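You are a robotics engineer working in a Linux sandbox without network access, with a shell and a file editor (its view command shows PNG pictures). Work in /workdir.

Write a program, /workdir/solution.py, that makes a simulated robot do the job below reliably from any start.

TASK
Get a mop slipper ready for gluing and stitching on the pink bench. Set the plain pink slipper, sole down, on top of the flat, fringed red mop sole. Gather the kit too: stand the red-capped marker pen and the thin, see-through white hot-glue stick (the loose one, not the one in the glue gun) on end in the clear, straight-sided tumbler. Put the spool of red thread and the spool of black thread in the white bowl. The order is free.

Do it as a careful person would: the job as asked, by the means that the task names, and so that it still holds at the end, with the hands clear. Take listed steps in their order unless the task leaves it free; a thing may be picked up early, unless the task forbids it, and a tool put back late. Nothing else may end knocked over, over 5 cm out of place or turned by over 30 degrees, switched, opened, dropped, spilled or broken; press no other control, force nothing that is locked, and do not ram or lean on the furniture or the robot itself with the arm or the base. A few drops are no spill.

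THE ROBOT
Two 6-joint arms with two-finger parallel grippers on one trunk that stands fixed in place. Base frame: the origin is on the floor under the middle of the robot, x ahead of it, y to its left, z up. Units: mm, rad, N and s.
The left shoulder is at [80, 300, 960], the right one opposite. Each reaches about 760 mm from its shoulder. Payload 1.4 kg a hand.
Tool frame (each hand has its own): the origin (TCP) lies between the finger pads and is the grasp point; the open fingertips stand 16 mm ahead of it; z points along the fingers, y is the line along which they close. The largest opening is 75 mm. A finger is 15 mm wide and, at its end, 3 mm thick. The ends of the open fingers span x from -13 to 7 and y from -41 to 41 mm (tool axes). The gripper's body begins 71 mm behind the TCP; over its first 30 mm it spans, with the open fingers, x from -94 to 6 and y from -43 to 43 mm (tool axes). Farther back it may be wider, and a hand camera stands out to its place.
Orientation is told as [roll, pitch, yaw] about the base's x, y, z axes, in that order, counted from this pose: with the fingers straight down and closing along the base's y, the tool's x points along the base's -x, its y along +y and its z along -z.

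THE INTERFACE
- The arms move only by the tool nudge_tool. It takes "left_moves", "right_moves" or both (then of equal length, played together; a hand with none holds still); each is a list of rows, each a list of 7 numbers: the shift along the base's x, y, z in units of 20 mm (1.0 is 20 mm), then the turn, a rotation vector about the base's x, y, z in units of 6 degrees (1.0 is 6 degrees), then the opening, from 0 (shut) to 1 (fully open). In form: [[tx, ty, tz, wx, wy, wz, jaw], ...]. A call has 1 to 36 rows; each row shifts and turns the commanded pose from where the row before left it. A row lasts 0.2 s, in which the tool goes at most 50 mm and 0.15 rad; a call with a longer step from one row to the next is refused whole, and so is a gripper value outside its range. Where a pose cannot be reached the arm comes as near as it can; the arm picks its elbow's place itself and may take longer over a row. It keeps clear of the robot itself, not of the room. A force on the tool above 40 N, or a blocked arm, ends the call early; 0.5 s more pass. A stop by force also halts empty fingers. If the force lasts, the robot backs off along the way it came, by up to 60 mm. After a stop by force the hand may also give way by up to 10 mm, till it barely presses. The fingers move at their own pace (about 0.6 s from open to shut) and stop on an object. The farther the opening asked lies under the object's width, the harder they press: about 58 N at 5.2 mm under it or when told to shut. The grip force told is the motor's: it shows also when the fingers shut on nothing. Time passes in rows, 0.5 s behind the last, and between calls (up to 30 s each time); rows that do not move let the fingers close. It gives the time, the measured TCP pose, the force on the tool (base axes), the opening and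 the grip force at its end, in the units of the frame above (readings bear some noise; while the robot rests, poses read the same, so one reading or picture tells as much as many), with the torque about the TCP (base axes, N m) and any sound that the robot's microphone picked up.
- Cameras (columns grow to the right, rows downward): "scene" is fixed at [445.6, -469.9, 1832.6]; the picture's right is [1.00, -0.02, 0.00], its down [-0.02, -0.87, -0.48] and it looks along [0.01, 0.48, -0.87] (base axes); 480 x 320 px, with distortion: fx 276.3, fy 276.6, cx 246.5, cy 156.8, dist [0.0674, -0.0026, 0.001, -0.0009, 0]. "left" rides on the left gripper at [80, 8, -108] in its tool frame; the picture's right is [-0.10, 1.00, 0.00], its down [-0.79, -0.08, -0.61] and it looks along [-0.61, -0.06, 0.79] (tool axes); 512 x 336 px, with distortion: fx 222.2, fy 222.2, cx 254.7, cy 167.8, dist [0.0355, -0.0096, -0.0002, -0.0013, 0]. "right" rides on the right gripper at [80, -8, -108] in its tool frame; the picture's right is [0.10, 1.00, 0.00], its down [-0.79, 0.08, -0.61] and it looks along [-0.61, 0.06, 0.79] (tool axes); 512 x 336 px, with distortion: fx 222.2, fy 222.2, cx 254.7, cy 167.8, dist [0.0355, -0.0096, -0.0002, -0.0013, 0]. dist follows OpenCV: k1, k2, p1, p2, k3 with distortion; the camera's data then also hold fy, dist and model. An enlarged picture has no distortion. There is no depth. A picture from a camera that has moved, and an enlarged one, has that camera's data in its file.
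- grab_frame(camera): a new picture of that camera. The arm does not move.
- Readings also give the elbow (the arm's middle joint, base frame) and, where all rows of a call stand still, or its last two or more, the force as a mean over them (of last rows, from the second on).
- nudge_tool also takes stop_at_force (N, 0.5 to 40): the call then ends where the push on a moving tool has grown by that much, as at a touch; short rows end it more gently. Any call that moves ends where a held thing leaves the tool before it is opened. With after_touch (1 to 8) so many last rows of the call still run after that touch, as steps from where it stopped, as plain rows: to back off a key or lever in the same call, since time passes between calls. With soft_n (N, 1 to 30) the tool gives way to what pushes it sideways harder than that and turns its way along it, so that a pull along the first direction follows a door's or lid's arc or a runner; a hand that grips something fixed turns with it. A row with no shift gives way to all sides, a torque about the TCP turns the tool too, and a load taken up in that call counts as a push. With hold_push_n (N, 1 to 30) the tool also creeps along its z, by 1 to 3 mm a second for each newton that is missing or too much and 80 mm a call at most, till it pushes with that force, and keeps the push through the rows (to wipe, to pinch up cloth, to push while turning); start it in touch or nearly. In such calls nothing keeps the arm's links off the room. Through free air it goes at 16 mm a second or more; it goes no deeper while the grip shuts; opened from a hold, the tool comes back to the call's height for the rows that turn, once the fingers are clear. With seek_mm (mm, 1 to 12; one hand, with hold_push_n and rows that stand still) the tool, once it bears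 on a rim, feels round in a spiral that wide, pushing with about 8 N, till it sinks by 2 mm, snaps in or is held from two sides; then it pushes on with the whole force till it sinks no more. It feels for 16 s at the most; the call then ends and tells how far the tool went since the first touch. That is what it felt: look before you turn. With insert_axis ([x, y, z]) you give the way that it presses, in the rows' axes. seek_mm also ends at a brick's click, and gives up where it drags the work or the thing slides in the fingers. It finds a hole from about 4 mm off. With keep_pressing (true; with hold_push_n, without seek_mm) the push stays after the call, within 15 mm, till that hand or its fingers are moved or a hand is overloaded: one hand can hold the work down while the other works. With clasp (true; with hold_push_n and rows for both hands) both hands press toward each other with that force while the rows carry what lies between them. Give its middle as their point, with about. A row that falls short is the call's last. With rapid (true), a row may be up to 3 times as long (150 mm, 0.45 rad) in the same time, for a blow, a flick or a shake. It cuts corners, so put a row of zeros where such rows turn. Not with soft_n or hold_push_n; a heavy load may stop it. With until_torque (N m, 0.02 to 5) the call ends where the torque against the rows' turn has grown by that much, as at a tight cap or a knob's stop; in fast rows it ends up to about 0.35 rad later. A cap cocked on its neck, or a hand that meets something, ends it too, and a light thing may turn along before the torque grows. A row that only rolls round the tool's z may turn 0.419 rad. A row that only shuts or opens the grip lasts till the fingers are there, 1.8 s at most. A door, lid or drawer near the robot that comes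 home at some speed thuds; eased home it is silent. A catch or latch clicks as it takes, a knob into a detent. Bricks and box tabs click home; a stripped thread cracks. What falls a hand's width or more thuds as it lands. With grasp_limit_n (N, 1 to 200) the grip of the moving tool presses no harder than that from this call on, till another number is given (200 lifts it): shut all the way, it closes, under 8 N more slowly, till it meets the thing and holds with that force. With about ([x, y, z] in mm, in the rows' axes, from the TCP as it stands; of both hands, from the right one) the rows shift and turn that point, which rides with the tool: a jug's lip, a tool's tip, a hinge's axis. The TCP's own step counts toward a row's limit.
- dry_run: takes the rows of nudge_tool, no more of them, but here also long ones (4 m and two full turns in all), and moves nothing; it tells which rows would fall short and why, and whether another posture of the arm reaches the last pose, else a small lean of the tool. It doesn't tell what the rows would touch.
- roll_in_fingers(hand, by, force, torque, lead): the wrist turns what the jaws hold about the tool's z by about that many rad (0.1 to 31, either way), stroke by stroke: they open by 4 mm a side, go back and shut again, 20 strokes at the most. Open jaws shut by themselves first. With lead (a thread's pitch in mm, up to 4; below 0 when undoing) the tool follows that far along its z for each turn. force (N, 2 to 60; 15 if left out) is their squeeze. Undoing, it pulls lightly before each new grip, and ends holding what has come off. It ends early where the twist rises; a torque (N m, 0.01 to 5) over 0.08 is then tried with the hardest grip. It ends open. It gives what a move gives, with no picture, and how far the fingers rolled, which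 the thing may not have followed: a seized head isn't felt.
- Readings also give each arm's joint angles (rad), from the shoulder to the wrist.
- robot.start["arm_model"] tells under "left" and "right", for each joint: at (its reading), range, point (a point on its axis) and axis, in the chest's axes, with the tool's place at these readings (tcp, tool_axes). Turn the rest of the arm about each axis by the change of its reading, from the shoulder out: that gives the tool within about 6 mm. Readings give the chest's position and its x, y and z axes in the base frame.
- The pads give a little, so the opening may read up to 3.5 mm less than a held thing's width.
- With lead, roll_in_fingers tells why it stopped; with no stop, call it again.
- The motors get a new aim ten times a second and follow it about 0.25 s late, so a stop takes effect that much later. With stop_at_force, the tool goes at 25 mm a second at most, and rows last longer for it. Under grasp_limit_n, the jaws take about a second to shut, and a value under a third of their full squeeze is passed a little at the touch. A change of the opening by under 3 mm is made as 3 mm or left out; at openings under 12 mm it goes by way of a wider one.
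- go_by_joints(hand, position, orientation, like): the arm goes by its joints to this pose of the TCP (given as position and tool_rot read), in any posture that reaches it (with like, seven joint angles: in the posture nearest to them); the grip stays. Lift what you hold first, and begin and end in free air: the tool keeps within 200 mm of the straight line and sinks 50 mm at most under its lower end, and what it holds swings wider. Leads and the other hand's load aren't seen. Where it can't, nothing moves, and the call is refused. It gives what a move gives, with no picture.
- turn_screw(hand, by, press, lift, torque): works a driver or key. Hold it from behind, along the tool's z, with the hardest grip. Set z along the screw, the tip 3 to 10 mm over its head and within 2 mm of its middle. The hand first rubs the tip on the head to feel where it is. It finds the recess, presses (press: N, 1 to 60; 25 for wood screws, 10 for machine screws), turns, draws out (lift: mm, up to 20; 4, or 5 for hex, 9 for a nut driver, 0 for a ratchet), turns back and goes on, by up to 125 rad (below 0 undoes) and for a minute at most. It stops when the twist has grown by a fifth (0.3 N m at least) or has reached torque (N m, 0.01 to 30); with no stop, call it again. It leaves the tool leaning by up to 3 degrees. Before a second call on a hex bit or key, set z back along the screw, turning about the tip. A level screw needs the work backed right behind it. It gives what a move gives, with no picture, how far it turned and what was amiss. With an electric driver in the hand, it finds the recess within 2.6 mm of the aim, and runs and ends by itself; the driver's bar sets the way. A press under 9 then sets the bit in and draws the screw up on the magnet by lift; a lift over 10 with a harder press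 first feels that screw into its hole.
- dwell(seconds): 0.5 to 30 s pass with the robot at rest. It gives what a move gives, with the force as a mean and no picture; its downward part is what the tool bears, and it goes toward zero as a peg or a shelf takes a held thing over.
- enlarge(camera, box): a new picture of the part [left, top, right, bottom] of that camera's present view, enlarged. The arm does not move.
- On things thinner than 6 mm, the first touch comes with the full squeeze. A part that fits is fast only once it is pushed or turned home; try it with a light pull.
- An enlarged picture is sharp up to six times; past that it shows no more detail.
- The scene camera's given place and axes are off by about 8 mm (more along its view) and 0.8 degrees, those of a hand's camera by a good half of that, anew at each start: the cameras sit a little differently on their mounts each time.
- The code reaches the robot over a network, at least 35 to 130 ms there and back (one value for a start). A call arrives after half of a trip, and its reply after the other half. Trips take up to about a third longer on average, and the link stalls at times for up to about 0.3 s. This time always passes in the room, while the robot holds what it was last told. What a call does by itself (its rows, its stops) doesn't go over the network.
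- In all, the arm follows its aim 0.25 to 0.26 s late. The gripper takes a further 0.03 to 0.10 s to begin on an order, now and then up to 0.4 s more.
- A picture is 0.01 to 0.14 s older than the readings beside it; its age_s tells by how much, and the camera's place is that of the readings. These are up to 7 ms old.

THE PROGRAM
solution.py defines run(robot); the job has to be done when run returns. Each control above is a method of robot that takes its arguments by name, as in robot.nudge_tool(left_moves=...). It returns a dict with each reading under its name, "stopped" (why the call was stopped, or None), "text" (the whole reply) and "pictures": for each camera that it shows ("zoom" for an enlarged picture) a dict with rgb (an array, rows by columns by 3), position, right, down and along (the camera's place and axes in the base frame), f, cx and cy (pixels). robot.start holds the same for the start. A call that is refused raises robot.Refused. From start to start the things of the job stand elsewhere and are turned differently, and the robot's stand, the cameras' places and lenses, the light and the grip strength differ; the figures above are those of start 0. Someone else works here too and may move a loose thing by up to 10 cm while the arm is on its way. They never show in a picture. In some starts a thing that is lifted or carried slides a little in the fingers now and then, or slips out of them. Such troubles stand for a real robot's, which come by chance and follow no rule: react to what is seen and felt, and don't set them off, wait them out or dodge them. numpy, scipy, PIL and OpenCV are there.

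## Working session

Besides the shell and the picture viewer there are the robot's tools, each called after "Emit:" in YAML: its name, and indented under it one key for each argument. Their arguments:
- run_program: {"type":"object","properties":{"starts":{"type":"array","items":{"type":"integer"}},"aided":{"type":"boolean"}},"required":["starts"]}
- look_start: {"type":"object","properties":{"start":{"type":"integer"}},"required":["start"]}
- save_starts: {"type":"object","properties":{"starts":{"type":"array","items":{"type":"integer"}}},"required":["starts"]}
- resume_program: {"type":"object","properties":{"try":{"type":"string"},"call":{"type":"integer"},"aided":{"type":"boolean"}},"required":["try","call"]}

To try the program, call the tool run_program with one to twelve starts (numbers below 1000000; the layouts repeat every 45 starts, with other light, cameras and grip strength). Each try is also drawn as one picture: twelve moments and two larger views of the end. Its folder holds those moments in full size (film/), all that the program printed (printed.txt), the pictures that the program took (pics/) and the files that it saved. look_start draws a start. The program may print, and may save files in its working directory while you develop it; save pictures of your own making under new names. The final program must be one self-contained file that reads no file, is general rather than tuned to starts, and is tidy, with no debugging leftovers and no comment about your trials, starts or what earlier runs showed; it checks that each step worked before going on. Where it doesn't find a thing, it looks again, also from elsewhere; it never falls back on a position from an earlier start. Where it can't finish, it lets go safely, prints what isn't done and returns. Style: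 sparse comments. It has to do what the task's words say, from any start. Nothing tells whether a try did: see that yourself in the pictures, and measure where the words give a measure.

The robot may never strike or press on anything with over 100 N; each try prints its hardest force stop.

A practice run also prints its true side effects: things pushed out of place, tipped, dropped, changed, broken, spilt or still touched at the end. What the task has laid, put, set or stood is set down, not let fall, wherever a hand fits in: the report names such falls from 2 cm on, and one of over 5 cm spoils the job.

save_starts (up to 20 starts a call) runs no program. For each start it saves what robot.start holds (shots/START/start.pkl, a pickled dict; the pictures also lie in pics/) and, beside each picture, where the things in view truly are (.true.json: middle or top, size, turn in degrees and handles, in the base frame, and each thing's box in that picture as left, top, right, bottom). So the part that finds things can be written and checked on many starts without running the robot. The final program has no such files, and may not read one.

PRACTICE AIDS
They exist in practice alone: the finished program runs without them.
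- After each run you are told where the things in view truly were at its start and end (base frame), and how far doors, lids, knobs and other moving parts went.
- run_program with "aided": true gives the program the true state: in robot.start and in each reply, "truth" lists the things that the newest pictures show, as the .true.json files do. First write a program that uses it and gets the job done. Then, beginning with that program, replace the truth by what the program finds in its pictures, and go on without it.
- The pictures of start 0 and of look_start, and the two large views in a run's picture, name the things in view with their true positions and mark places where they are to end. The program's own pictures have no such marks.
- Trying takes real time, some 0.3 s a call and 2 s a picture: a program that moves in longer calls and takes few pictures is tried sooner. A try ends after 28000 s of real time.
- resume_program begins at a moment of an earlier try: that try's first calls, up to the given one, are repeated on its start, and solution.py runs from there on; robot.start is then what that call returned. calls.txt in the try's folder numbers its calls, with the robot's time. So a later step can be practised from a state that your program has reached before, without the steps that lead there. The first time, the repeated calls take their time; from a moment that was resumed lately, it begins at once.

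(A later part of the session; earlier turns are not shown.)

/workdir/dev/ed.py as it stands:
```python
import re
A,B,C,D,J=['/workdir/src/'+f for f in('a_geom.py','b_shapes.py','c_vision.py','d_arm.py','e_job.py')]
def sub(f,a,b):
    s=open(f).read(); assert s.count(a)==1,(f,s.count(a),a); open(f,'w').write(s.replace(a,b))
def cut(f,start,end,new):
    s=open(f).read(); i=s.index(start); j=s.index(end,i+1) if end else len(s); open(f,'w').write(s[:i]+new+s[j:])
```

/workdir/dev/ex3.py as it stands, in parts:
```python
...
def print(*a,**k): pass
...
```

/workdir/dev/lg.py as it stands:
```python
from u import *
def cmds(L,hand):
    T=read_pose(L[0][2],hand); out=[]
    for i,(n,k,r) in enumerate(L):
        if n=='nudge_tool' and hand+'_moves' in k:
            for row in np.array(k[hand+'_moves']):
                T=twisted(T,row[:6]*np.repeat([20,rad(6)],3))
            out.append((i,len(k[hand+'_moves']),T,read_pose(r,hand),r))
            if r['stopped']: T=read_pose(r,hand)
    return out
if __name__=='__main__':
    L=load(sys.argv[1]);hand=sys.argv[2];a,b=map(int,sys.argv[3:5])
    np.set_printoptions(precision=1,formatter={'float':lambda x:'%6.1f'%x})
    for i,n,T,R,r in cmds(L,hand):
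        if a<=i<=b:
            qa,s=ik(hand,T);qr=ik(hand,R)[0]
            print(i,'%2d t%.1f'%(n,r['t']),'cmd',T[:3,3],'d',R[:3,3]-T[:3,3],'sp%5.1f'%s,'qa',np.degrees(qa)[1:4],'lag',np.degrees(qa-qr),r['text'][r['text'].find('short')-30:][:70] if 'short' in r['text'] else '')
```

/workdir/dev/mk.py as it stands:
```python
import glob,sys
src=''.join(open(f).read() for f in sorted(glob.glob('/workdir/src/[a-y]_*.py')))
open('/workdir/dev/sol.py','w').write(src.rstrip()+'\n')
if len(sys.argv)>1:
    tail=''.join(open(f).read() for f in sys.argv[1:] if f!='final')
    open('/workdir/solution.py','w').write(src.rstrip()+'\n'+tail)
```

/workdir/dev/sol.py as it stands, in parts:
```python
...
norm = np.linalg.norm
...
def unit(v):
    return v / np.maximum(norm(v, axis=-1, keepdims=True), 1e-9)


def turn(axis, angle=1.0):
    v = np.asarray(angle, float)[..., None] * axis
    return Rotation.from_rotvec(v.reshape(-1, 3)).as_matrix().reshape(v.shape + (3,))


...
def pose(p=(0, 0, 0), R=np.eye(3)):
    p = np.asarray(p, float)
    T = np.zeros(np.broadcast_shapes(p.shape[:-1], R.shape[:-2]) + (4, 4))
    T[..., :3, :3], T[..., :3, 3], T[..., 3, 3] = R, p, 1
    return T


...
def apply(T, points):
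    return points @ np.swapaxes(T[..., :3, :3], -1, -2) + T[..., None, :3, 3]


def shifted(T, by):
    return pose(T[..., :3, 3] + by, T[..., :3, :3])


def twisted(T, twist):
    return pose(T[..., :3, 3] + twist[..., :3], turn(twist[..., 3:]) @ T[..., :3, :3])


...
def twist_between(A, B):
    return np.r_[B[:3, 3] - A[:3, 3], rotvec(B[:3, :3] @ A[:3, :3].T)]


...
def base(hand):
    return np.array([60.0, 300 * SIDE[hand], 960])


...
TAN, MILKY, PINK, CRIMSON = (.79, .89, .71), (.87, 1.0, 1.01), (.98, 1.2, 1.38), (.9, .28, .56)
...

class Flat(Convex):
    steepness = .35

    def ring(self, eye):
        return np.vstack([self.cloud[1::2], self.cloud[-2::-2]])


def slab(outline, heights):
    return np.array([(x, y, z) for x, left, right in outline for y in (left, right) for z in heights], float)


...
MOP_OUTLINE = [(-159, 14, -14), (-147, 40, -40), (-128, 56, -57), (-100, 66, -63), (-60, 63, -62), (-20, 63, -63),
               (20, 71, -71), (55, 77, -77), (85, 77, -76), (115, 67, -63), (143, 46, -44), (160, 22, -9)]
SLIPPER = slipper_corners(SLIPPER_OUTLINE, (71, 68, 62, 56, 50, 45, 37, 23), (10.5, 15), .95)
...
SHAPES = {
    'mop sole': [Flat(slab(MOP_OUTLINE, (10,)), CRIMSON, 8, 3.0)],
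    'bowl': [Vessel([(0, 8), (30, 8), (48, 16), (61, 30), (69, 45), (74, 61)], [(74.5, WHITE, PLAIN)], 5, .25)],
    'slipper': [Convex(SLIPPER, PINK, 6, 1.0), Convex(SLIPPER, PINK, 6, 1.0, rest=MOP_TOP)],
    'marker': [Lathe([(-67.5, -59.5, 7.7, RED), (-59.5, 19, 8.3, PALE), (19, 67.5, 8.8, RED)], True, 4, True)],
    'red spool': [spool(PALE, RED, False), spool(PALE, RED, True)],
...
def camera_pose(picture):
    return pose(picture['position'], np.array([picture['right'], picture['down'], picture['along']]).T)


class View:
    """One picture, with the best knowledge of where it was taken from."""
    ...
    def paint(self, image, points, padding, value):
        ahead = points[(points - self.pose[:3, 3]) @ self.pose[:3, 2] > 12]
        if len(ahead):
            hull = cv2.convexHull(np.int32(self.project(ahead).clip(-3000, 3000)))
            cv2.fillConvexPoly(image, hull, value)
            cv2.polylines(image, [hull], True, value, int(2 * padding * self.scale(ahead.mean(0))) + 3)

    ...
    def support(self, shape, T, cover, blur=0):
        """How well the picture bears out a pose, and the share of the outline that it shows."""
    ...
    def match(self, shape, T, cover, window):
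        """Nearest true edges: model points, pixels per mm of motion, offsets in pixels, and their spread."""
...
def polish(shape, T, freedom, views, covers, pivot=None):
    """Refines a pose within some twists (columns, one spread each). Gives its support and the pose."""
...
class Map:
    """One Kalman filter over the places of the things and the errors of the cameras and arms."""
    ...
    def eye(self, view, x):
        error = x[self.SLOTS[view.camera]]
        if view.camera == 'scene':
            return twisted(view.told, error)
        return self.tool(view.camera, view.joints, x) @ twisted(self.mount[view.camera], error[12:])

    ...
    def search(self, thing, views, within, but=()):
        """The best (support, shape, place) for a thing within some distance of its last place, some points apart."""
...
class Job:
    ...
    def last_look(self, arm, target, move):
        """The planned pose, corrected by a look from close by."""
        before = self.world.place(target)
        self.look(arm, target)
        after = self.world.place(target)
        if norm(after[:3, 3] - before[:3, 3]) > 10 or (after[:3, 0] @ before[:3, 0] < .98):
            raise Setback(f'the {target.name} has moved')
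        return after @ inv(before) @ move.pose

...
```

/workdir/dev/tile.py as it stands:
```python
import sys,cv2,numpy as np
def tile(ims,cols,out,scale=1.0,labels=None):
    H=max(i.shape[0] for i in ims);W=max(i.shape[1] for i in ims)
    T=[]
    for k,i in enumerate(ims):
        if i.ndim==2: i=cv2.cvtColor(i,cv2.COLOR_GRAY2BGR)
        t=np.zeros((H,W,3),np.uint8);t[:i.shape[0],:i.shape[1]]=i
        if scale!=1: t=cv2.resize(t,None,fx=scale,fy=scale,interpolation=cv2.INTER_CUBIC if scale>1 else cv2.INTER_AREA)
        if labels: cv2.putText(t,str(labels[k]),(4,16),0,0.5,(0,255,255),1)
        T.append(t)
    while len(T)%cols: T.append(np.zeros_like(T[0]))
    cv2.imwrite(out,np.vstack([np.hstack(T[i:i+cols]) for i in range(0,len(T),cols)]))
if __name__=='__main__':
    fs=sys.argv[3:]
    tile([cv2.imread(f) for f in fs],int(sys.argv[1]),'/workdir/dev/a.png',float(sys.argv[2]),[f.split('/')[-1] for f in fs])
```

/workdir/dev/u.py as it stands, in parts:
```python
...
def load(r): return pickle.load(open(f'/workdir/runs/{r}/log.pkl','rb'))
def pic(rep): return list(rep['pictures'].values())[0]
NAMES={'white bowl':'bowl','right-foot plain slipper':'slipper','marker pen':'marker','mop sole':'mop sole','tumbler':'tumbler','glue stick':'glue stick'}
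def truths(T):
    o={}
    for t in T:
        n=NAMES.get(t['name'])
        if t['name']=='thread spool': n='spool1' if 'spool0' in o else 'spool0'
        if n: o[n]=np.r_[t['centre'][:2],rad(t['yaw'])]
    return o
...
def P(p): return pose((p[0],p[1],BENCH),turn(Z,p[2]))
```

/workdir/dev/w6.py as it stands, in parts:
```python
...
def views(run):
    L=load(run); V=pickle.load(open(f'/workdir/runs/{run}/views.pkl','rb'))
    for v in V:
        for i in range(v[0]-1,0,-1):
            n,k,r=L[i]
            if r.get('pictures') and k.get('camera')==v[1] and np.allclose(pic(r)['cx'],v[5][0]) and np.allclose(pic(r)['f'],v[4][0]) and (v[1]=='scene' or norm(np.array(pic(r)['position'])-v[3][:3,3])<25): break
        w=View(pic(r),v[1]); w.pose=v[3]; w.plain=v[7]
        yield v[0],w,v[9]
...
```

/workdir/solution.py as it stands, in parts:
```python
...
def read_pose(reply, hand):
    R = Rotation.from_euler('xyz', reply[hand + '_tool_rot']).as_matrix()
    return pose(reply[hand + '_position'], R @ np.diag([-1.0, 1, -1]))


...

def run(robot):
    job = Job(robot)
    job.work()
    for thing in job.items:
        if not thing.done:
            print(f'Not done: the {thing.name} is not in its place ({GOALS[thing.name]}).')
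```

View /workdir/dev/a.png

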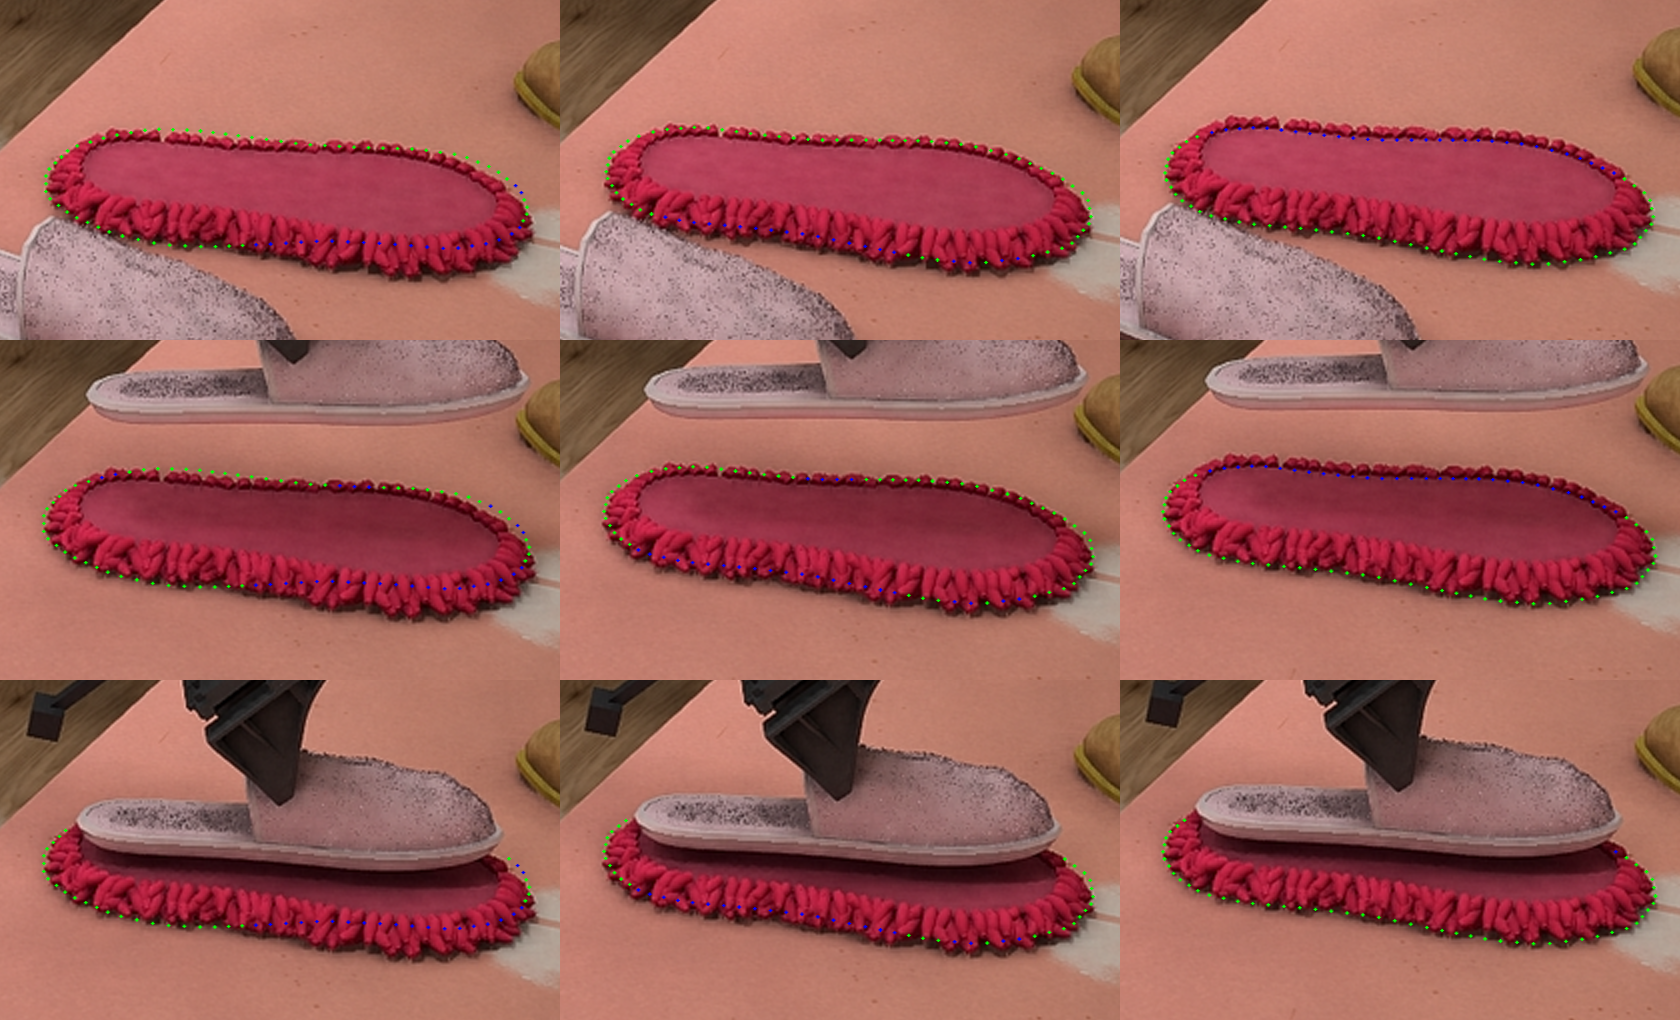

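```bash
cd /workdir/dev; cat > mp1.py <<'EOF'
"""collects views of the mop sole with true pose from aided logged runs"""
from u import *
import glob
out=[]
for d in sorted(glob.glob('/workdir/runs/0[345]*')):
    try:
        L=load(d.split('/')[-1]); V=pickle.load(open(d+'/views.pkl','rb'))
    except Exception as e: continue
    if not L[0][2].get('truth'): continue
    N=open(d+'/notes.txt').read()
    if 'look [left,mop' not in N and 'look [right,mop' not in N: continue
    m0=[t for t in L[0][2]['truth'] if t['name']=='mop sole'][0]
    # scene twist from a late single zoom
    tw=None
    for v in V:
        if v[1]=='scene' and v[0]>33:
            for j in (1,2):
                if L[v[0]-j][0]=='enlarge' and abs(pic(L[v[0]-j][2])['f']-v[4][0])<1e-6 and tw is None:
                    tw=twist_between(camera_pose(pic(L[v[0]-j][2])),v[3]); plain=v[7]
    if tw is None: continue
    for i in (9,13):
        p=pic(L[i][2]); t=[t for t in L[i][2]['truth'] if t['name']=='mop sole']
        if t: out.append((d.split('/')[-1],'scene',p,twisted(camera_pose(p),tw),plain,truths(L[i][2]['truth'])))
    for i in (15,17,19,21):
        vs=[v for v in V if v[1]=='left' and v[0]==22]
        if L[i][0]=='grab_frame' and len(vs)>=4 and 'mop sole' in truths(L[i][2]['truth']):
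            v=vs[-4:][(i-15)//2]; out.append((d.split('/')[-1],'left',pic(L[i][2]),v[3],v[7],truths(L[0][2]['truth'])))
pickle.dump(out,open('mop.pkl','wb')); print(len(out),len({o[0] for o in out}),len({int(o[0].split('start')[1])%45 for o in out}))
EOF
time python3 mp1.py
cat > mp2.py <<'EOF'
from u import *
D=pickle.load(open('mop.pkl','rb'))
class F2(Flat):
    def ring(s,eye):
        r=Flat.ring(s,eye).copy()
        out=unit(np.cross(np.roll(r,-1,0)-np.roll(r,1,0),Z))
        out*=np.sign((out*r)[:,:2].sum())
        r[:,2]=np.where((out*(eye-r)).sum(1)>0,s.lo,s.hi); return r+s.grow*out
for lo,hi,grow in ((10,10,0),(0,10,0),(0,10,-1.5),(3,10,0),(0,7,0),(0,13,0),(-3,10,0)):
    sh=F2(slab(MOP_OUTLINE,(10,)),CRIMSON,8,3.0); sh.lo,sh.hi,sh.grow,sh.shadow=lo,hi,grow,-9
    for cam in ('scene','left'):
        R=[]
        for run,c,p,T,plain,tr in D:
            if c!=cam: continue
            v=View(p,c); v.pose=T; v.plain=plain; cv=np.zeros_like(v.robot)
            if c=='left': cv[200:]=255
            if 'slipper' in tr: v.paint(cv,apply(P(tr['slipper']),SLIPPER),1,70)
            M=P(tr['mop sole']); s,sh_=v.support(sh,M,cv)
            if sh_<.6: continue
            s2,F=polish(sh,M,np.eye(6)[:,[0,1,5]]*Map.UNKNOWN,[v],[cv]); e=twist_between(M,F)
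            s3,_=polish(sh,M@pose(R=turn(Z,np.pi)),np.eye(6)[:,[0,1,5]]*Map.UNKNOWN,[v],[cv])
            cv2_=cv.copy(); v.paint(cv2_,apply(shifted(M,28*Z),SLIPPER),5,254)
            _,G=polish(sh,M,np.eye(6)[:,[0,1,5]]*Map.UNKNOWN,[v],[cv2_])
            R.append([s,s2,s2>s3,e[0],e[1],np.degrees(e[5]),*(G-M)[:2,3],norm((G-F)[:2,3])])
        R=np.array(R); print(lo,hi,grow,cam,len(R),'mean',R.mean(0),'sd',R.std(0)[3:],'max',R[:,-1].max().round(1))
EOF
python3 mp2.py
```

```text
672 112 45
10 10 0 scene 222 mean [ 0.95  0.86  0.98  0.17 -1.06  0.14  0.36 -1.63  1.77] sd [1.56 2.69 0.84 1.67 4.24 1.99] max 14.4
10 10 0 left 385 mean [ 0.82  0.77  1.   -0.16 -1.37 -0.13 -1.01 -2.04  1.85] sd [1.98 3.39 1.11 2.11 3.59 1.61] max 8.2
0 10 0 scene 222 mean [ 0.96  0.88  1.   -0.51 -0.53 -0.09 -1.02 -0.58  1.47] sd [1.74 2.48 0.43 1.92 2.89 0.84] max 4.6
0 10 0 left 384 mean [ 0.8   0.77  1.    3.8  -0.19 -0.64  4.04 -0.37  1.37] sd [2.43 3.25 1.08 2.41 3.08 1.5 ] max 12.3
0 10 -1.5 scene 222 mean [ 0.97  0.88  1.   -0.74 -0.6  -0.01 -0.64 -0.36  0.93] sd [1.51 2.4  0.41 1.55 2.18 0.62] max 3.4
0 10 -1.5 left 385 mean [ 0.81  0.76  1.    3.13 -0.26 -0.4   2.34 -1.04  2.05] sd [1.93 3.42 0.99 2.21 3.35 1.6 ] max 10.0
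3 10 0 scene 222 mean [ 0.97  0.88  1.   -0.33 -0.71 -0.03 -0.63 -0.92  1.11] sd [1.6  2.06 0.41 1.64 1.98 0.72] max 3.6
3 10 0 left 384 mean [ 0.82  0.77  1.    2.6  -0.51 -0.49  2.54 -0.88  1.31] sd [1.99 3.31 0.92 2.11 3.15 1.49] max 13.1
0 7 0 scene 222 mean [ 0.94  0.88  1.   -1.1  -0.54 -0.02 -1.21 -0.69  0.95] sd [1.75 3.28 0.4  1.88 2.91 0.75] max 4.0
0 7 0 left 384 mean [ 0.78  0.77  0.99  5.14  0.52 -0.37  4.14 -0.2   2.02] sd [1.9  3.52 1.1  2.26 3.16 1.61] max 9.4
0 13 0 scene 222 mean [ 0.96  0.86  1.    0.1  -0.52 -0.21 -0.82 -0.4   2.71] sd [2.06 2.23 0.64 2.09 2.92 1.56] max 10.1
0 13 0 left 383 mean [ 0.79  0.75  1.    2.28 -0.81 -0.9   4.06 -0.44  2.66] sd [3.61 3.38 1.17 2.62 3.01 2.3 ] max 15.4
-3 10 0 scene 221 mean [ 0.94  0.87  1.   -0.67 -0.38 -0.17 -1.39 -0.2   2.26] sd [1.95 3.08 0.53 2.29 4.44 1.32] max 9.0
-3 10 0 left 384 mean [ 0.78  0.76  0.99  4.94  0.19 -0.77  5.55  0.2   1.64] sd [3.05 3.3  1.13 2.86 3.22 1.65] max 12.2
real	0m4.109s
user	0m1.954s
sys	0m2.094s
```

```bash
cd /workdir/dev; cat > /tmp/e1.py <<'EOF'
from ed import *
sub(B, """class Flat(Convex):
    steepness = .35

    def ring(self, eye):
        return np.vstack([self.cloud[1::2], self.cloud[-2::-2]])
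""", '''class Fringed(Convex):
    """A flat thing whose fringe, on the near side, is seen down to where it droops."""
    steepness = .35

    def ring(self, eye):
        ring = np.vstack([self.cloud[1::2], self.cloud[-2::-2]])
        near = np.cross(np.roll(ring, 1, 0) - np.roll(ring, -1, 0), eye - ring)[:, 2:] > 0
        return ring - 6.5 * near * Z
''')
sub(B, "[Flat(slab", "[Fringed(slab")
sub(J, "before[:3, 3]) > 10 or (after[:3, 0] @ before[:3, 0] < .98):", "before[:3, 3]) > 8 + 4 * target.shape.rough or after[:3, 0] @ before[:3, 0] < .98:")
EOF
PYTHONPATH=. python3 /tmp/e1.py; python3 mk.py final; python3 -c "
from u import *
print(SHAPES['mop sole'][0].ring(np.array([0,-900,900.]))[:,1:].T)"
n=$(grep -n "choose.*draw" ../runs/051_start6574/notes.txt | sed -n 3p | cut -d: -f1); sed -n "$((n-3)),$((n+40))p" ../runs/051_start6574/notes.txt | grep -v "fuse \[scene" | cut -c1-200; python3 lg.py 051_start6574 right 165 210
```

```text
[[-14.  -40.  -57.  -63.  -62.  -63.  -71.  -77.  -76.  -63.  -44.   -9.   22.   46.   67.   77.   77.   71.   63.   63.   66.   56.   40.   14. ]
 [  3.5   3.5   3.5   3.5   3.5   3.5   3.5   3.5   3.5   3.5   3.5   3.5  10.   10.   10.   10.   10.   10.   10.   10.   10.   10.   10.   10. ]]
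193 taking [left,red spool,True] ->  
193 drawing [right,red spool] -> Move(c29.0 p[ 753.8 -123.   847.3] pitch63 gap0) [-48.1  13.5   0. ]
193 drawing [left,red spool] ->  None
193 choose  -> [right,red spool,draw] 
193 drawing [right,red spool] -> Move(c29.0 p[ 753.8 -123.   847.3] pitch63 gap0) [-48.1  13.5   0. ]
194 set_jaw [0] ->  gap 0.0 at [ 234.8 -301.4  978.7]
195 travel [right,[ 753.8 -123.   897.3]] ->  err [ 0.6 -1.7  6. ] gap 0.0 
197 fuse [right] -> red s:[0.88,0.75] 
197 search [red spool,25] -> [0.88,S,[ 766.7 -120.7  800. ]] 
197 look [right,red spool] ->  
197 drawing [right,red spool] -> Move(c32.1 p[ 753.7 -123.3  847.3] pitch63 gap0) [-48.1  13.6   0. ]
198 go [[ 753.7 -123.3  897.3]] ->  err [0.6 1.2 3. ] F [-7.2, -2.2, 1.2] gap 0.0 n=2 
198 approach [right,red spool,f,50] -> Move(c32.1 p[ 753.7 -123.3  847.3] pitch63 gap0) 
200 go [[ 753.7 -123.3  865.3]] ->  err [-0.4 -1.  -1.8] F [-4.3, -1.6, 0.5] gap 0.0 n=2 
202 fuse [right] -> red s:[0.55,0.25] 
202 search [red spool,25] -> [0.77,S,[ 766.7 -120.3  800. ]] 
202 look [right,red spool] ->  
202 last_look [right,red spool,Move(c32.1 p[ 753.7 -123.3  847.3] pitch63 gap0)] -> [ 753.6 -123.3  847.3] 
204 go [[ 713.6 -113.9  882.1],12] ->  err [-1.7  2.6 -4.5] F [2.0, 0.8, -1.8] gap 0.0 n=None 
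204 draw [right,red spool] ->  
205 set_jaw [14] ->  gap 14.1 at [ 711.7 -111.1  878. ]
206 go [[ 711.7 -111.1  928. ],12] ->  err [-0.3 -0.1 -0.5] F [0.7, -0.4, -2.0] gap 14.1 n=None 
207 travel [right,[ 235. -300.  975.]] ->  err [ 1.7 -0.9  2.4] gap 14.1 
207 withdraw [right] ->  
209 search [red spool,140] -> [0.92,S,[ 766.8 -120.2  800. ]] 
209 in_place [red spool,scene] -> False 
209 taking [right,red spool,False] ->  
209 taking [left,red spool,False] ->  
209 taking [right,red spool,True] ->  
209 taking [left,red spool,True] ->  
209 drawing [right,red spool] -> Move(c29.0 p[ 753.8 -123.1  847.3] pitch63 gap0) [-48.1  13.5   0. ]
209 drawing [left,red spool] ->  None
209 choose  -> [right,red spool,draw] 
209 drawing [right,red spool] -> Move(c29.0 p[ 753.8 -123.1  847.3] pitch63 gap0) [-48.1  13.5   0. ]
210 set_jaw [0] ->  gap 0.0 at [ 236.5 -300.7  977.6]
211 travel [right,[ 753.8 -123.1  897.3]] ->  err [ 0.9 -3.8  6.7] gap 0.0 
213 fuse [right] -> red s:[0.90,0.75] 
165  2 t353.4 cmd [ 750.8 -119.5  905.6] d [   1.8    0.7    9.8] sp 16.8 qa [  67.2   29.4   16.1] lag [   0.1    0.5    0.4    0.1    0.2   -0.3] 
166  5 t355.0 cmd [ 760.1 -129.3  882.7] d [   0.4    2.2    8.6] sp  4.0 qa [  76.0   14.2   25.9] lag [  -0.2    0.9   -0.5    0.4   -0.1    0.2] 
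167  2 t356.0 cmd [ 757.8 -120.8  875.9] d [   2.0   -2.2    8.4] sp  4.6 qa [  76.2   15.3   24.9] lag [   0.2    0.4    0.6   -0.2   -0.1    0.2] 
170 26 t362.2 cmd [ 702.0 -106.4  861.3] d [  -1.0   -1.7  -11.9] sp 54.0 qa [  59.0   52.9    4.7] lag [   0.2   -1.2    0.4   -0.4    0.4    0.3] 
171  7 t364.2 cmd [ 701.3 -106.7  908.9] d [  -1.4   -1.4  -17.1] sp 46.3 qa [  55.0   48.9   13.3] lag [   0.1   -1.4   -0.3    0.3    0.1    0.3] 
172  2 t365.4 cmd [ 701.3 -106.7  908.9] d [  -0.5   -1.5  -13.4] sp 46.3 qa [  55.0   48.9   13.3] lag [   0.1   -1.1   -0.4    0.6    0.2    0.3] 
173  8 t367.5 cmd [ 700.3 -107.1  960.5] d [   0.3   -1.3  -13.5] sp 34.2 qa [  52.3   42.0   23.1] lag [   0.1   -0.9   -0.7    0.8    0.2    0.3] 
174 30 t374.1 cmd [ 234.6 -300.8  977.4] d [   1.4    0.4    0.4] sp198.2 qa [ -15.1  104.0   87.7] lag [  -0.4   -0.6    0.5   -0.2   -0.4   -0.3] 
177  2 t381.9 cmd [ 234.6 -300.8  977.4] d [   1.3    0.2   -0.3] sp198.2 qa [ -15.1  104.0   87.7] lag [  -0.1   -0.6    0.4   -0.1   -0.1   -0.1] 
178 33 t389.1 cmd [ 753.7 -124.3  913.9] d [  -0.1    2.3    8.5] sp 15.7 qa [  66.9   28.4   16.9] lag [  -0.2    0.8   -0.4    0.5   -0.1    0.1] 
181  2 t393.3 cmd [ 750.4 -120.1  903.7] d [   1.1    0.5    9.6] sp 17.2 qa [  67.2   29.7   15.9] lag [   0.1    0.9   -0.4    0.5    0.3   -0.3] 
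182  5 t394.9 cmd [ 759.0 -130.4  877.3] d [   0.5    2.0    7.9] sp  4.6 qa [  76.0   15.2   25.4] lag [  -0.1    1.3   -1.6    1.3    0.1    0.2] 
183  2 t395.8 cmd [ 757.8 -119.8  877.8] d [   2.4   -2.7    8.8] sp  4.3 qa [  76.2   14.8   25.3] lag [   0.2    0.6   -0.1    0.5   -0.6   -0.2] 
186 29 t402.6 cmd [ 701.9 -107.3  854.3] d [   2.8   -2.3   -4.5] sp 54.9 qa [  59.7   53.3    3.6] lag [   0.3   -0.9    0.5    0.8    0.2    0.5] 
187  7 t404.6 cmd [ 704.4 -106.3  906.2] d [  -1.6   -2.3  -15.8] sp 47.6 qa [  55.5   49.6   10.8] lag [   0.2   -1.0   -0.9    1.0    0.3    0.4] 
188  2 t405.8 cmd [ 704.4 -106.3  906.2] d [  -0.3   -1.9  -10.8] sp 47.6 qa [  55.5   49.6   10.8] lag [   0.2   -1.0    0.3   -0.4    0.2    0.2] 
189  8 t408.0 cmd [ 703.3 -106.8  959.0] d [   0.3   -1.8  -14.3] sp 34.8 qa [  52.6   42.3   21.5] lag [   0.2   -1.0   -0.6    0.6    0.2    0.2] 
190 30 t414.6 cmd [ 234.5 -300.9  977.7] d [   0.7   -0.9    1.3] sp198.2 qa [ -15.3  104.0   87.7] lag [  -0.2   -0.5    0.6   -0.5   -0.5   -0.1] 
193  2 t422.1 cmd [ 234.5 -300.9  977.7] d [   0.4   -0.7    1.0] sp198.2 qa [ -15.3  104.0   87.7] lag [  -0.1   -0.1    0.3   -0.2   -0.3   -0.0] 
194 33 t429.3 cmd [ 754.4 -125.2  913.7] d [  -0.6    3.4    8.6] sp 15.7 qa [  67.0   28.3   16.7] lag [  -0.3    0.7    0.1   -0.1   -0.3   -0.0] 
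197  2 t433.6 cmd [ 751.9 -120.4  907.4] d [   1.2    0.9   10.9] sp 17.3 qa [  67.0   29.8   15.3] lag [  -0.0    0.6    0.5   -0.3   -0.0   -0.3] 
198  5 t435.2 cmd [ 760.1 -127.5  881.9] d [  -0.0    2.3    9.5] sp  4.4 qa [  75.8   15.0   25.2] lag [  -0.2    1.3   -1.1    0.8   -0.3   -0.0] 
199  2 t436.1 cmd [ 757.9 -125.6  872.7] d [   0.5    2.1   10.4] sp  5.1 qa [  76.1   16.1   24.4] lag [  -0.1    1.4   -1.1    0.6    0.2   -0.3] 
202 30 t443.1 cmd [ 702.5 -107.7  847.2] d [   7.0   -2.0    6.2] sp 55.3 qa [  60.5   53.5    2.4] lag [   0.3   -0.6    1.4    0.7   -0.3    0.4] 
203  7 t445.1 cmd [ 709.6 -104.8  909.2] d [  -1.7   -2.0  -14.9] sp 46.0 qa [  56.1   48.8    9.5] lag [   0.1   -1.1   -0.5    0.3   -0.2    0.1] 
204  2 t446.3 cmd [ 709.6 -104.8  909.2] d [  -1.9   -2.0  -14.5] sp 46.0 qa [  56.1   48.8    9.5] lag [   0.0   -1.1   -0.3   -0.0   -0.3    0.0] 
205  8 t448.5 cmd [ 708.0 -105.5  960.0] d [  -0.6   -1.5  -15.6] sp 34.7 qa [  53.1   42.3   19.4] lag [   0.0   -1.0   -1.0    0.9   -0.2   -0.0] 
206 30 t455.1 cmd [ 235.2 -300.8  976.8] d [   1.1   -0.2    0.6] sp198.2 qa [ -15.0  104.0   87.6] lag [  -0.1   -0.4    0.4   -0.2   -0.3   -0.2] 
209  2 t462.8 cmd [ 235.2 -300.8  976.8] d [   1.0   -0.0    0.8] sp198.2 qa [ -15.0  104.0   87.6] lag [  -0.1   -0.3    0.4   -0.2   -0.2   -0.2] 
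210 33 t470.0 cmd [ 754.5 -125.5  913.6] d [  -0.5    1.3    9.2] sp 15.7 qa [  67.0   28.4   16.7] lag [  -0.1    0.9   -0.3   -0.0   -0.2    0.0] 
```

View /workdir/runs/051_start6574/film.png

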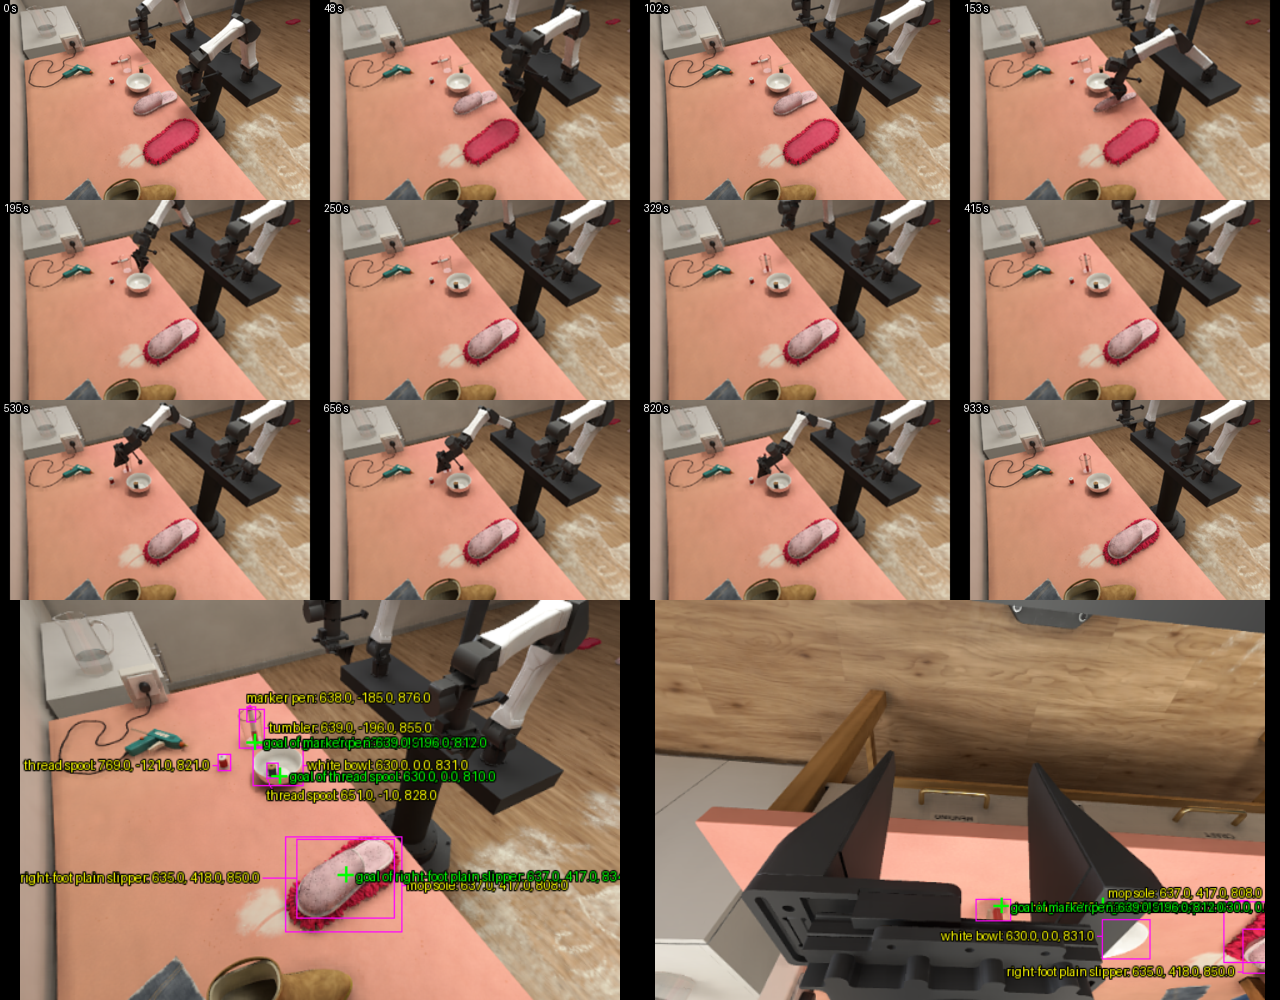

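```bash
cd /workdir/dev; sed -n 198,206p ../runs/051_start6574/calls.txt | cut -c1-120; cat > mkx.py <<'EOF'
from u import *
L=load('051_start6574'); rows=np.array(L[202][1]['right_moves']); print(np.cumsum(rows[:,:3]*20,0).round(1).tolist())
v=View(L[0][2]['pictures']['scene'],'scene'); b=[t for t in L[5][2]['truth'] if t['name']=='thread spool'][0]; print(b)
box=L[200][1]['box']; c=(np.array(box[:2])+box[2:])/2+[-12,0]
R=read_pose(L[199][2],'right'); print(R)
open('/workdir/solution.py','w').write(f'''
def run(robot):
    rows={rows.tolist()}
    for a,b in ((0,0),(0,6),(6,14),(14,18),(18,20),(20,22),(22,30)):
        if b:
            r=robot.nudge_tool(right_moves=rows[a:b]); print(b,r['right_position'],r['right_ft_force'],r['right_moment'])
        r=robot.enlarge(camera='scene',box={[c[0]-40,c[1]-27,c[0]+40,c[1]+27]})
        robot.grab_frame(camera='right')
        print([(t['name'][:5],t['centre'],t['tilt']) for t in r['truth'] if t['name'] in ('thread spool','tumbler','marker pen')])
'''.replace('np.float64',''))
EOF
python3 mkx.py
```

```text
198 435.2 s nudge_tool
199 436.1 s nudge_tool
200 436.2 s enlarge
201 436.3 s grab_frame
202 443.1 s nudge_tool
203 445.1 s nudge_tool
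204 446.3 s nudge_tool
205 448.5 s nudge_tool
206 455.1 s nudge_tool
[[1.2, 0.4, 11.8], [0.9, 0.8, 7.6], [0.7, 1.3, 2.6], [0.6, 1.6, -1.5], [0.5, 1.8, -3.3], [0.5, 1.8, -4.3], [0.4, 1.9, -7.1], [0.2, 1.9, -11.0], [0.1, 2.0, -15.5], [0.0, 2.0, -20.0], [-0.0, 2.1, -23.9], [-0.0, 2.1, -26.7], [-0.1, 2.1, -27.7], [-0.9, 2.3, -27.8], [-3.3, 3.0, -28.0], [-6.8, 4.1, -28.3], [-11.2, 5.4, -28.5], [-16.2, 6.9, -28.8], [-21.6, 8.5, -28.9], [-26.1, 9.7, -28.5], [-30.8, 11.0, -28.0], [-35.4, 12.3, -27.5], [-39.9, 13.5, -27.1], [-44.0, 14.7, -26.6], [-47.7, 15.7, -26.2], [-50.9, 16.6, -25.9], [-53.3, 17.3, -25.7], [-54.8, 17.7, -25.5], [-55.4, 17.9, -25.4], [-55.4, 17.9, -25.4]]
{'name': 'thread spool', 'centre': [767.0, -121.0, 821.0], 'size': [28.0, 28.0, 43.0], 'yaw': 149.0, 'tilt': 0, 'foot_top_z': [800.0, 843.0]}
[[  -0.39    0.13    0.91  758.4 ]
 [   0.12    0.99   -0.09 -123.5 ]
 [  -0.91    0.07   -0.4   883.1 ]
 [   0.      0.      0.      1.  ]]
```

Emit:
resume_program:
  try: "051_start6574"
  call: 201
  aided: true

```text
start 6574: the program ran to its end; ended at 447 s after 20 calls; force stops 0; side effects: none; picture: runs/052_start6574/film.png
truly, at the start (base frame, mm): thread spool middle [767.0, -121.0, 821.0], turned 149.0 degrees; white bowl middle [630.0, 0.0, 831.0], turned 166.0 degrees; thread spool middle [560.0, -135.0, 821.0], turned -133.0 degrees; glue stick middle [504.0, -206.0, 803.0], turned 180.0 degrees; tumbler middle [638.0, -196.0, 855.0], turned 169.0 degrees; marker pen middle [645.0, -320.0, 809.0], turned 0.0 degrees; right-foot plain slipper middle [600.0, 161.0, 834.0], turned 0.0 degrees; mop sole middle [637.0, 417.0, 808.0], turned -170.0 degrees; mending drawer middle [670.0, -283.0, 673.0], slid to 0.0 (shut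 0.0, open 340.0); craft drawer middle [670.0, 250.0, 673.0], slid to 0.0 (shut 0.0, open 340.0)
truly, at the end (base frame, mm): thread spool middle [767.0, -121.0, 821.0], turned 149.0 degrees; white bowl middle [630.0, 0.0, 831.0], turned 166.0 degrees; thread spool middle [651.0, -1.0, 828.0], turned -122.0 degrees; tumbler middle [639.0, -196.0, 855.0], turned 170.0 degrees; marker pen middle [638.0, -185.0, 876.0], turned -48.0 degrees; right-foot plain slipper middle [635.0, 418.0, 850.0], turned 8.0 degrees; mop sole middle [637.0, 417.0, 808.0], turned -170.0 degrees; mending drawer middle [670.0, -283.0, 673.0], slid to 0.0 (shut 0.0, open 340.0); glue gun trigger middle [935.0, -306.0, 816.0], slid to -0.0 (shut 0.0, open 14.0); glue gun middle [929.0, -299.0, 816.0], turned 128.0 degrees; craft drawer middle [670.0, 250.0, 673.0], slid to 0.0 (shut 0.0, open 340.0)
truly, parts that move: mending drawer slides from 0 (shut) to 340 (open) mm: 0 at the start, 0 to 0 on the way, 0 at the end; craft drawer slides from 0 (shut) to 340 (open) mm: 0 at the start, 0 to 0 on the way, 0 at the end; shoe care drawer slides from 0 (shut) to 340 (open) mm: 0 at the start, 0 to 0 on the way, 0 at the end; glue gun trigger slides from 0 (shut) to 14 (open) mm: -0 at the start, -0 to -0 on the way, -0 at the end; glue gun switch slides from 0 (shut) to 12 (open) mm: 0 at the start, 0 to 0 on the way, 0 at the end
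[('threa', [767.0, -121.0, 821.0], 0), ('threa', [651.0, -1.0, 828.0], 0), ('tumbl', [639.0, -196.0, 855.0], 0), ('marke', [638.0, -185.0, 876.0], 90)]
6 [760.2, -122.3, 876.6] [9.1, 3.0, 0.5] [-0.05, 0.1, 0.01]
[('threa', [767.0, -121.0, 821.0], 0), ('threa', [651.0, -1.0, 828.0], 0), ('tumbl', [639.0, -196.0, 855.0], 0), ('marke', [638.0, -185.0, 876.0], 90)]
14 [766.6, -119.3, 874.1] [4.9, 1.1, 2.3] [-0.04, 0.02, 0.05]
[('threa', [767.0, -121.0, 821.0], 0), ('threa', [651.0, -1.0, 828.0], 0), ('tumbl', [639.0, -196.0, 855.0], 0), ('marke', [638.0, -185.0, 876.0], 90)]
18 [753.4, -116.4, 870.2] [8.1, 2.7, 0.6] [-0.04, -0.02, 0.06]
[('threa', [767.0, -121.0, 821.0], 0), ('threa', [651.0, -1.0, 828.0], 0), ('tumbl', [639.0, -196.0, 855.0], 0), ('marke', [638.0, -185.0, 876.0], 90)]
20 [743.5, -114.5, 869.2] [9.1, 2.5, 1.0] [-0.05, 0.05, 0.07]
[('threa', [767.0, -121.0, 821.0], 0), ('threa', [651.0, -1.0, 828.0], 0), ('tumbl', [639.0, -196.0, 855.0], 0), ('marke', [638.0, -185.0, 876.0], 90)]
22 [730.2, -111.4, 856.8] [6.7, 0.9, 0.4] [0.06, 0.64, 0.15]
[('threa', [767.0, -121.0, 821.0], 0), ('threa', [651.0, -1.0, 828.0], 0), ('tumbl', [639.0, -196.0, 855.0], 0), ('marke', [638.0, -185.0, 876.0], 90)]
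30 [709.1, -109.6, 853.0] [7.6, 1.7, 0.5] [0.01, 0.3, 0.14]
[('threa', [767.0, -121.0, 821.0], 0), ('threa', [651.0, -1.0, 828.0], 0), ('tumbl', [639.0, -196.0, 855.0], 0), ('marke', [638.0, -185.0, 876.0], 90)]
```

```bash
cd /workdir/dev; python3 mk.py final; python3 - <<'EOF'
import cv2,glob,numpy as np
Z=sorted(glob.glob('/workdir/runs/052_start6574/pics/*_zoom.png'))[-7:];R=sorted(glob.glob('/workdir/runs/052_start6574/pics/*_right.png'))[-7:]
k=(0,2,3,4)
a=np.hstack([cv2.resize(cv2.imread(Z[i]),(480,320)) for i in k]);b=np.hstack([cv2.resize(cv2.imread(R[i]),(480,320)) for i in k])
c=np.hstack([cv2.resize(cv2.imread(R[i])[130:236,180:340],(480,320),interpolation=cv2.INTER_CUBIC) for i in k])
cv2.imwrite('a.png',np.vstack([a,b,c]))
EOF
```

```text
(no output)
```

View /workdir/dev/a.png

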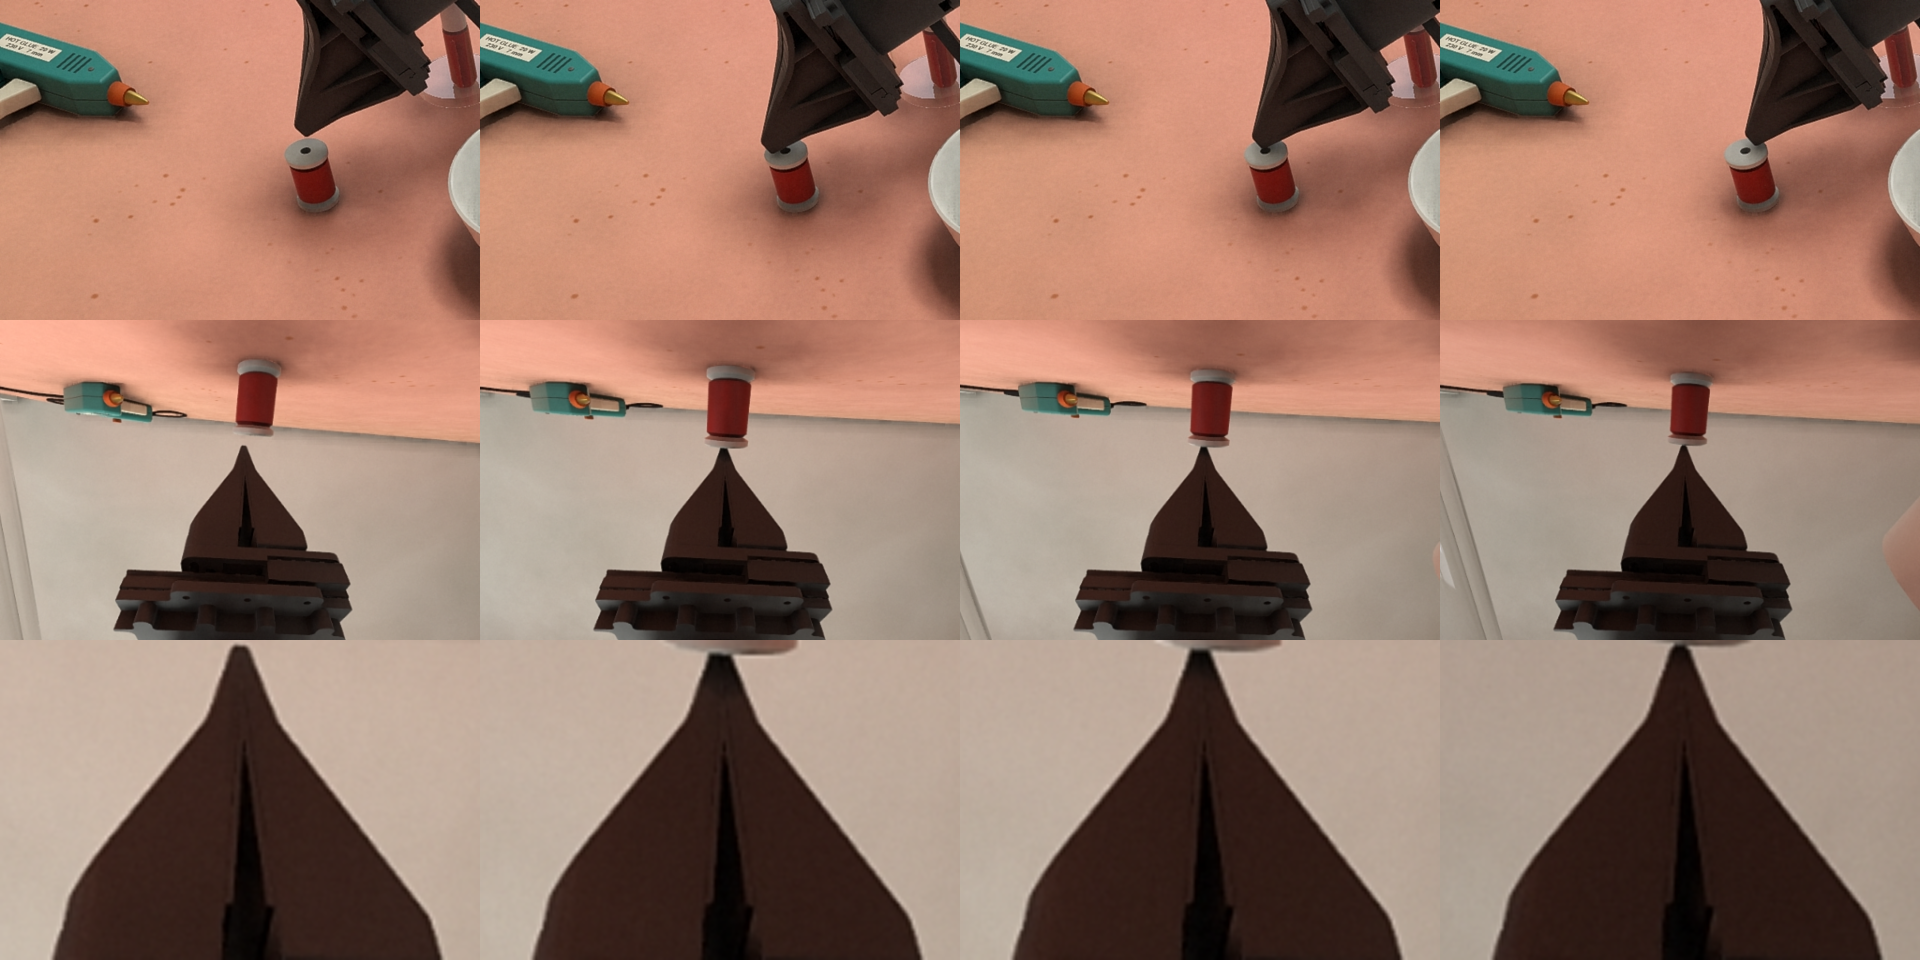

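```bash
cd /workdir/dev; cat > dr2.py <<'EOF'
from u import *
import glob,re
for d in sorted(glob.glob('/workdir/runs/0[45]*')):
    try: N=open(d+'/notes.txt').read().split('\n')
    except Exception: continue
    if not any(re.search('choose.*draw',l) for l in N): continue
    try: L=load(d.split('/')[-1])
    except Exception: continue
    if not L[0][2].get('truth'): continue
    def sp(i,near,step):
        while 0<=i<len(L):
            c=[t for t in L[i][2].get('truth') or [] if t['name']=='thread spool' and t['foot_top_z'][0]<804]
            c=[t for t in c if norm(np.array(t['centre'][:2])-near)<120]
            if c: return min(c,key=lambda t:norm(np.array(t['centre'][:2])-near))
            i+=step
    n=0
    for j,l in enumerate(N):
        m=re.match(r'\s*(\d+) last_look \[(\w+),\w+ spool,Move\(c(\S+) p\[(.*?)\] pitch(\d+) gap0',l)
        if not m: continue
        i=int(m[1]);p=np.array(m[4].split(),float)
        e=next((x for x in N[j:] if 'withdraw' in x),None)
        a=sp(i-1,p[:2],-1)
        if not a or a['tilt']==90: continue
        b=sp(int(e.split()[0])+1,np.array(a['centre'][:2]),1)
        R=read_pose(next(r for n_,k,r in L[i-1::-1] if m[2]+'_position' in r),m[2])[:3,:3]
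        o=unit((np.array(a['centre'])-base(m[2]))*[1,1,0]); n+=1
        if n<3: print(d[-13:],'L%d'%(int(d.split('start')[-1])%45),'pitch',m[5],'roll %4.0f'%np.degrees(np.arctan2(R[2,1],-R[2,0])),'beyond %3.0f'%((p+16*R[:,2]-a['centre'])@o),'moved %3.0f tilt %d'%(norm((np.array(b['centre'])-a['centre'])[:2]),b['tilt']) if b else None)
EOF
python3 dr2.py | sort -k6,6g | awk '{print $1,$2,$4,$6,$8,$10,$12}' | column -c 200
```

```text
bash: column: command not found
```

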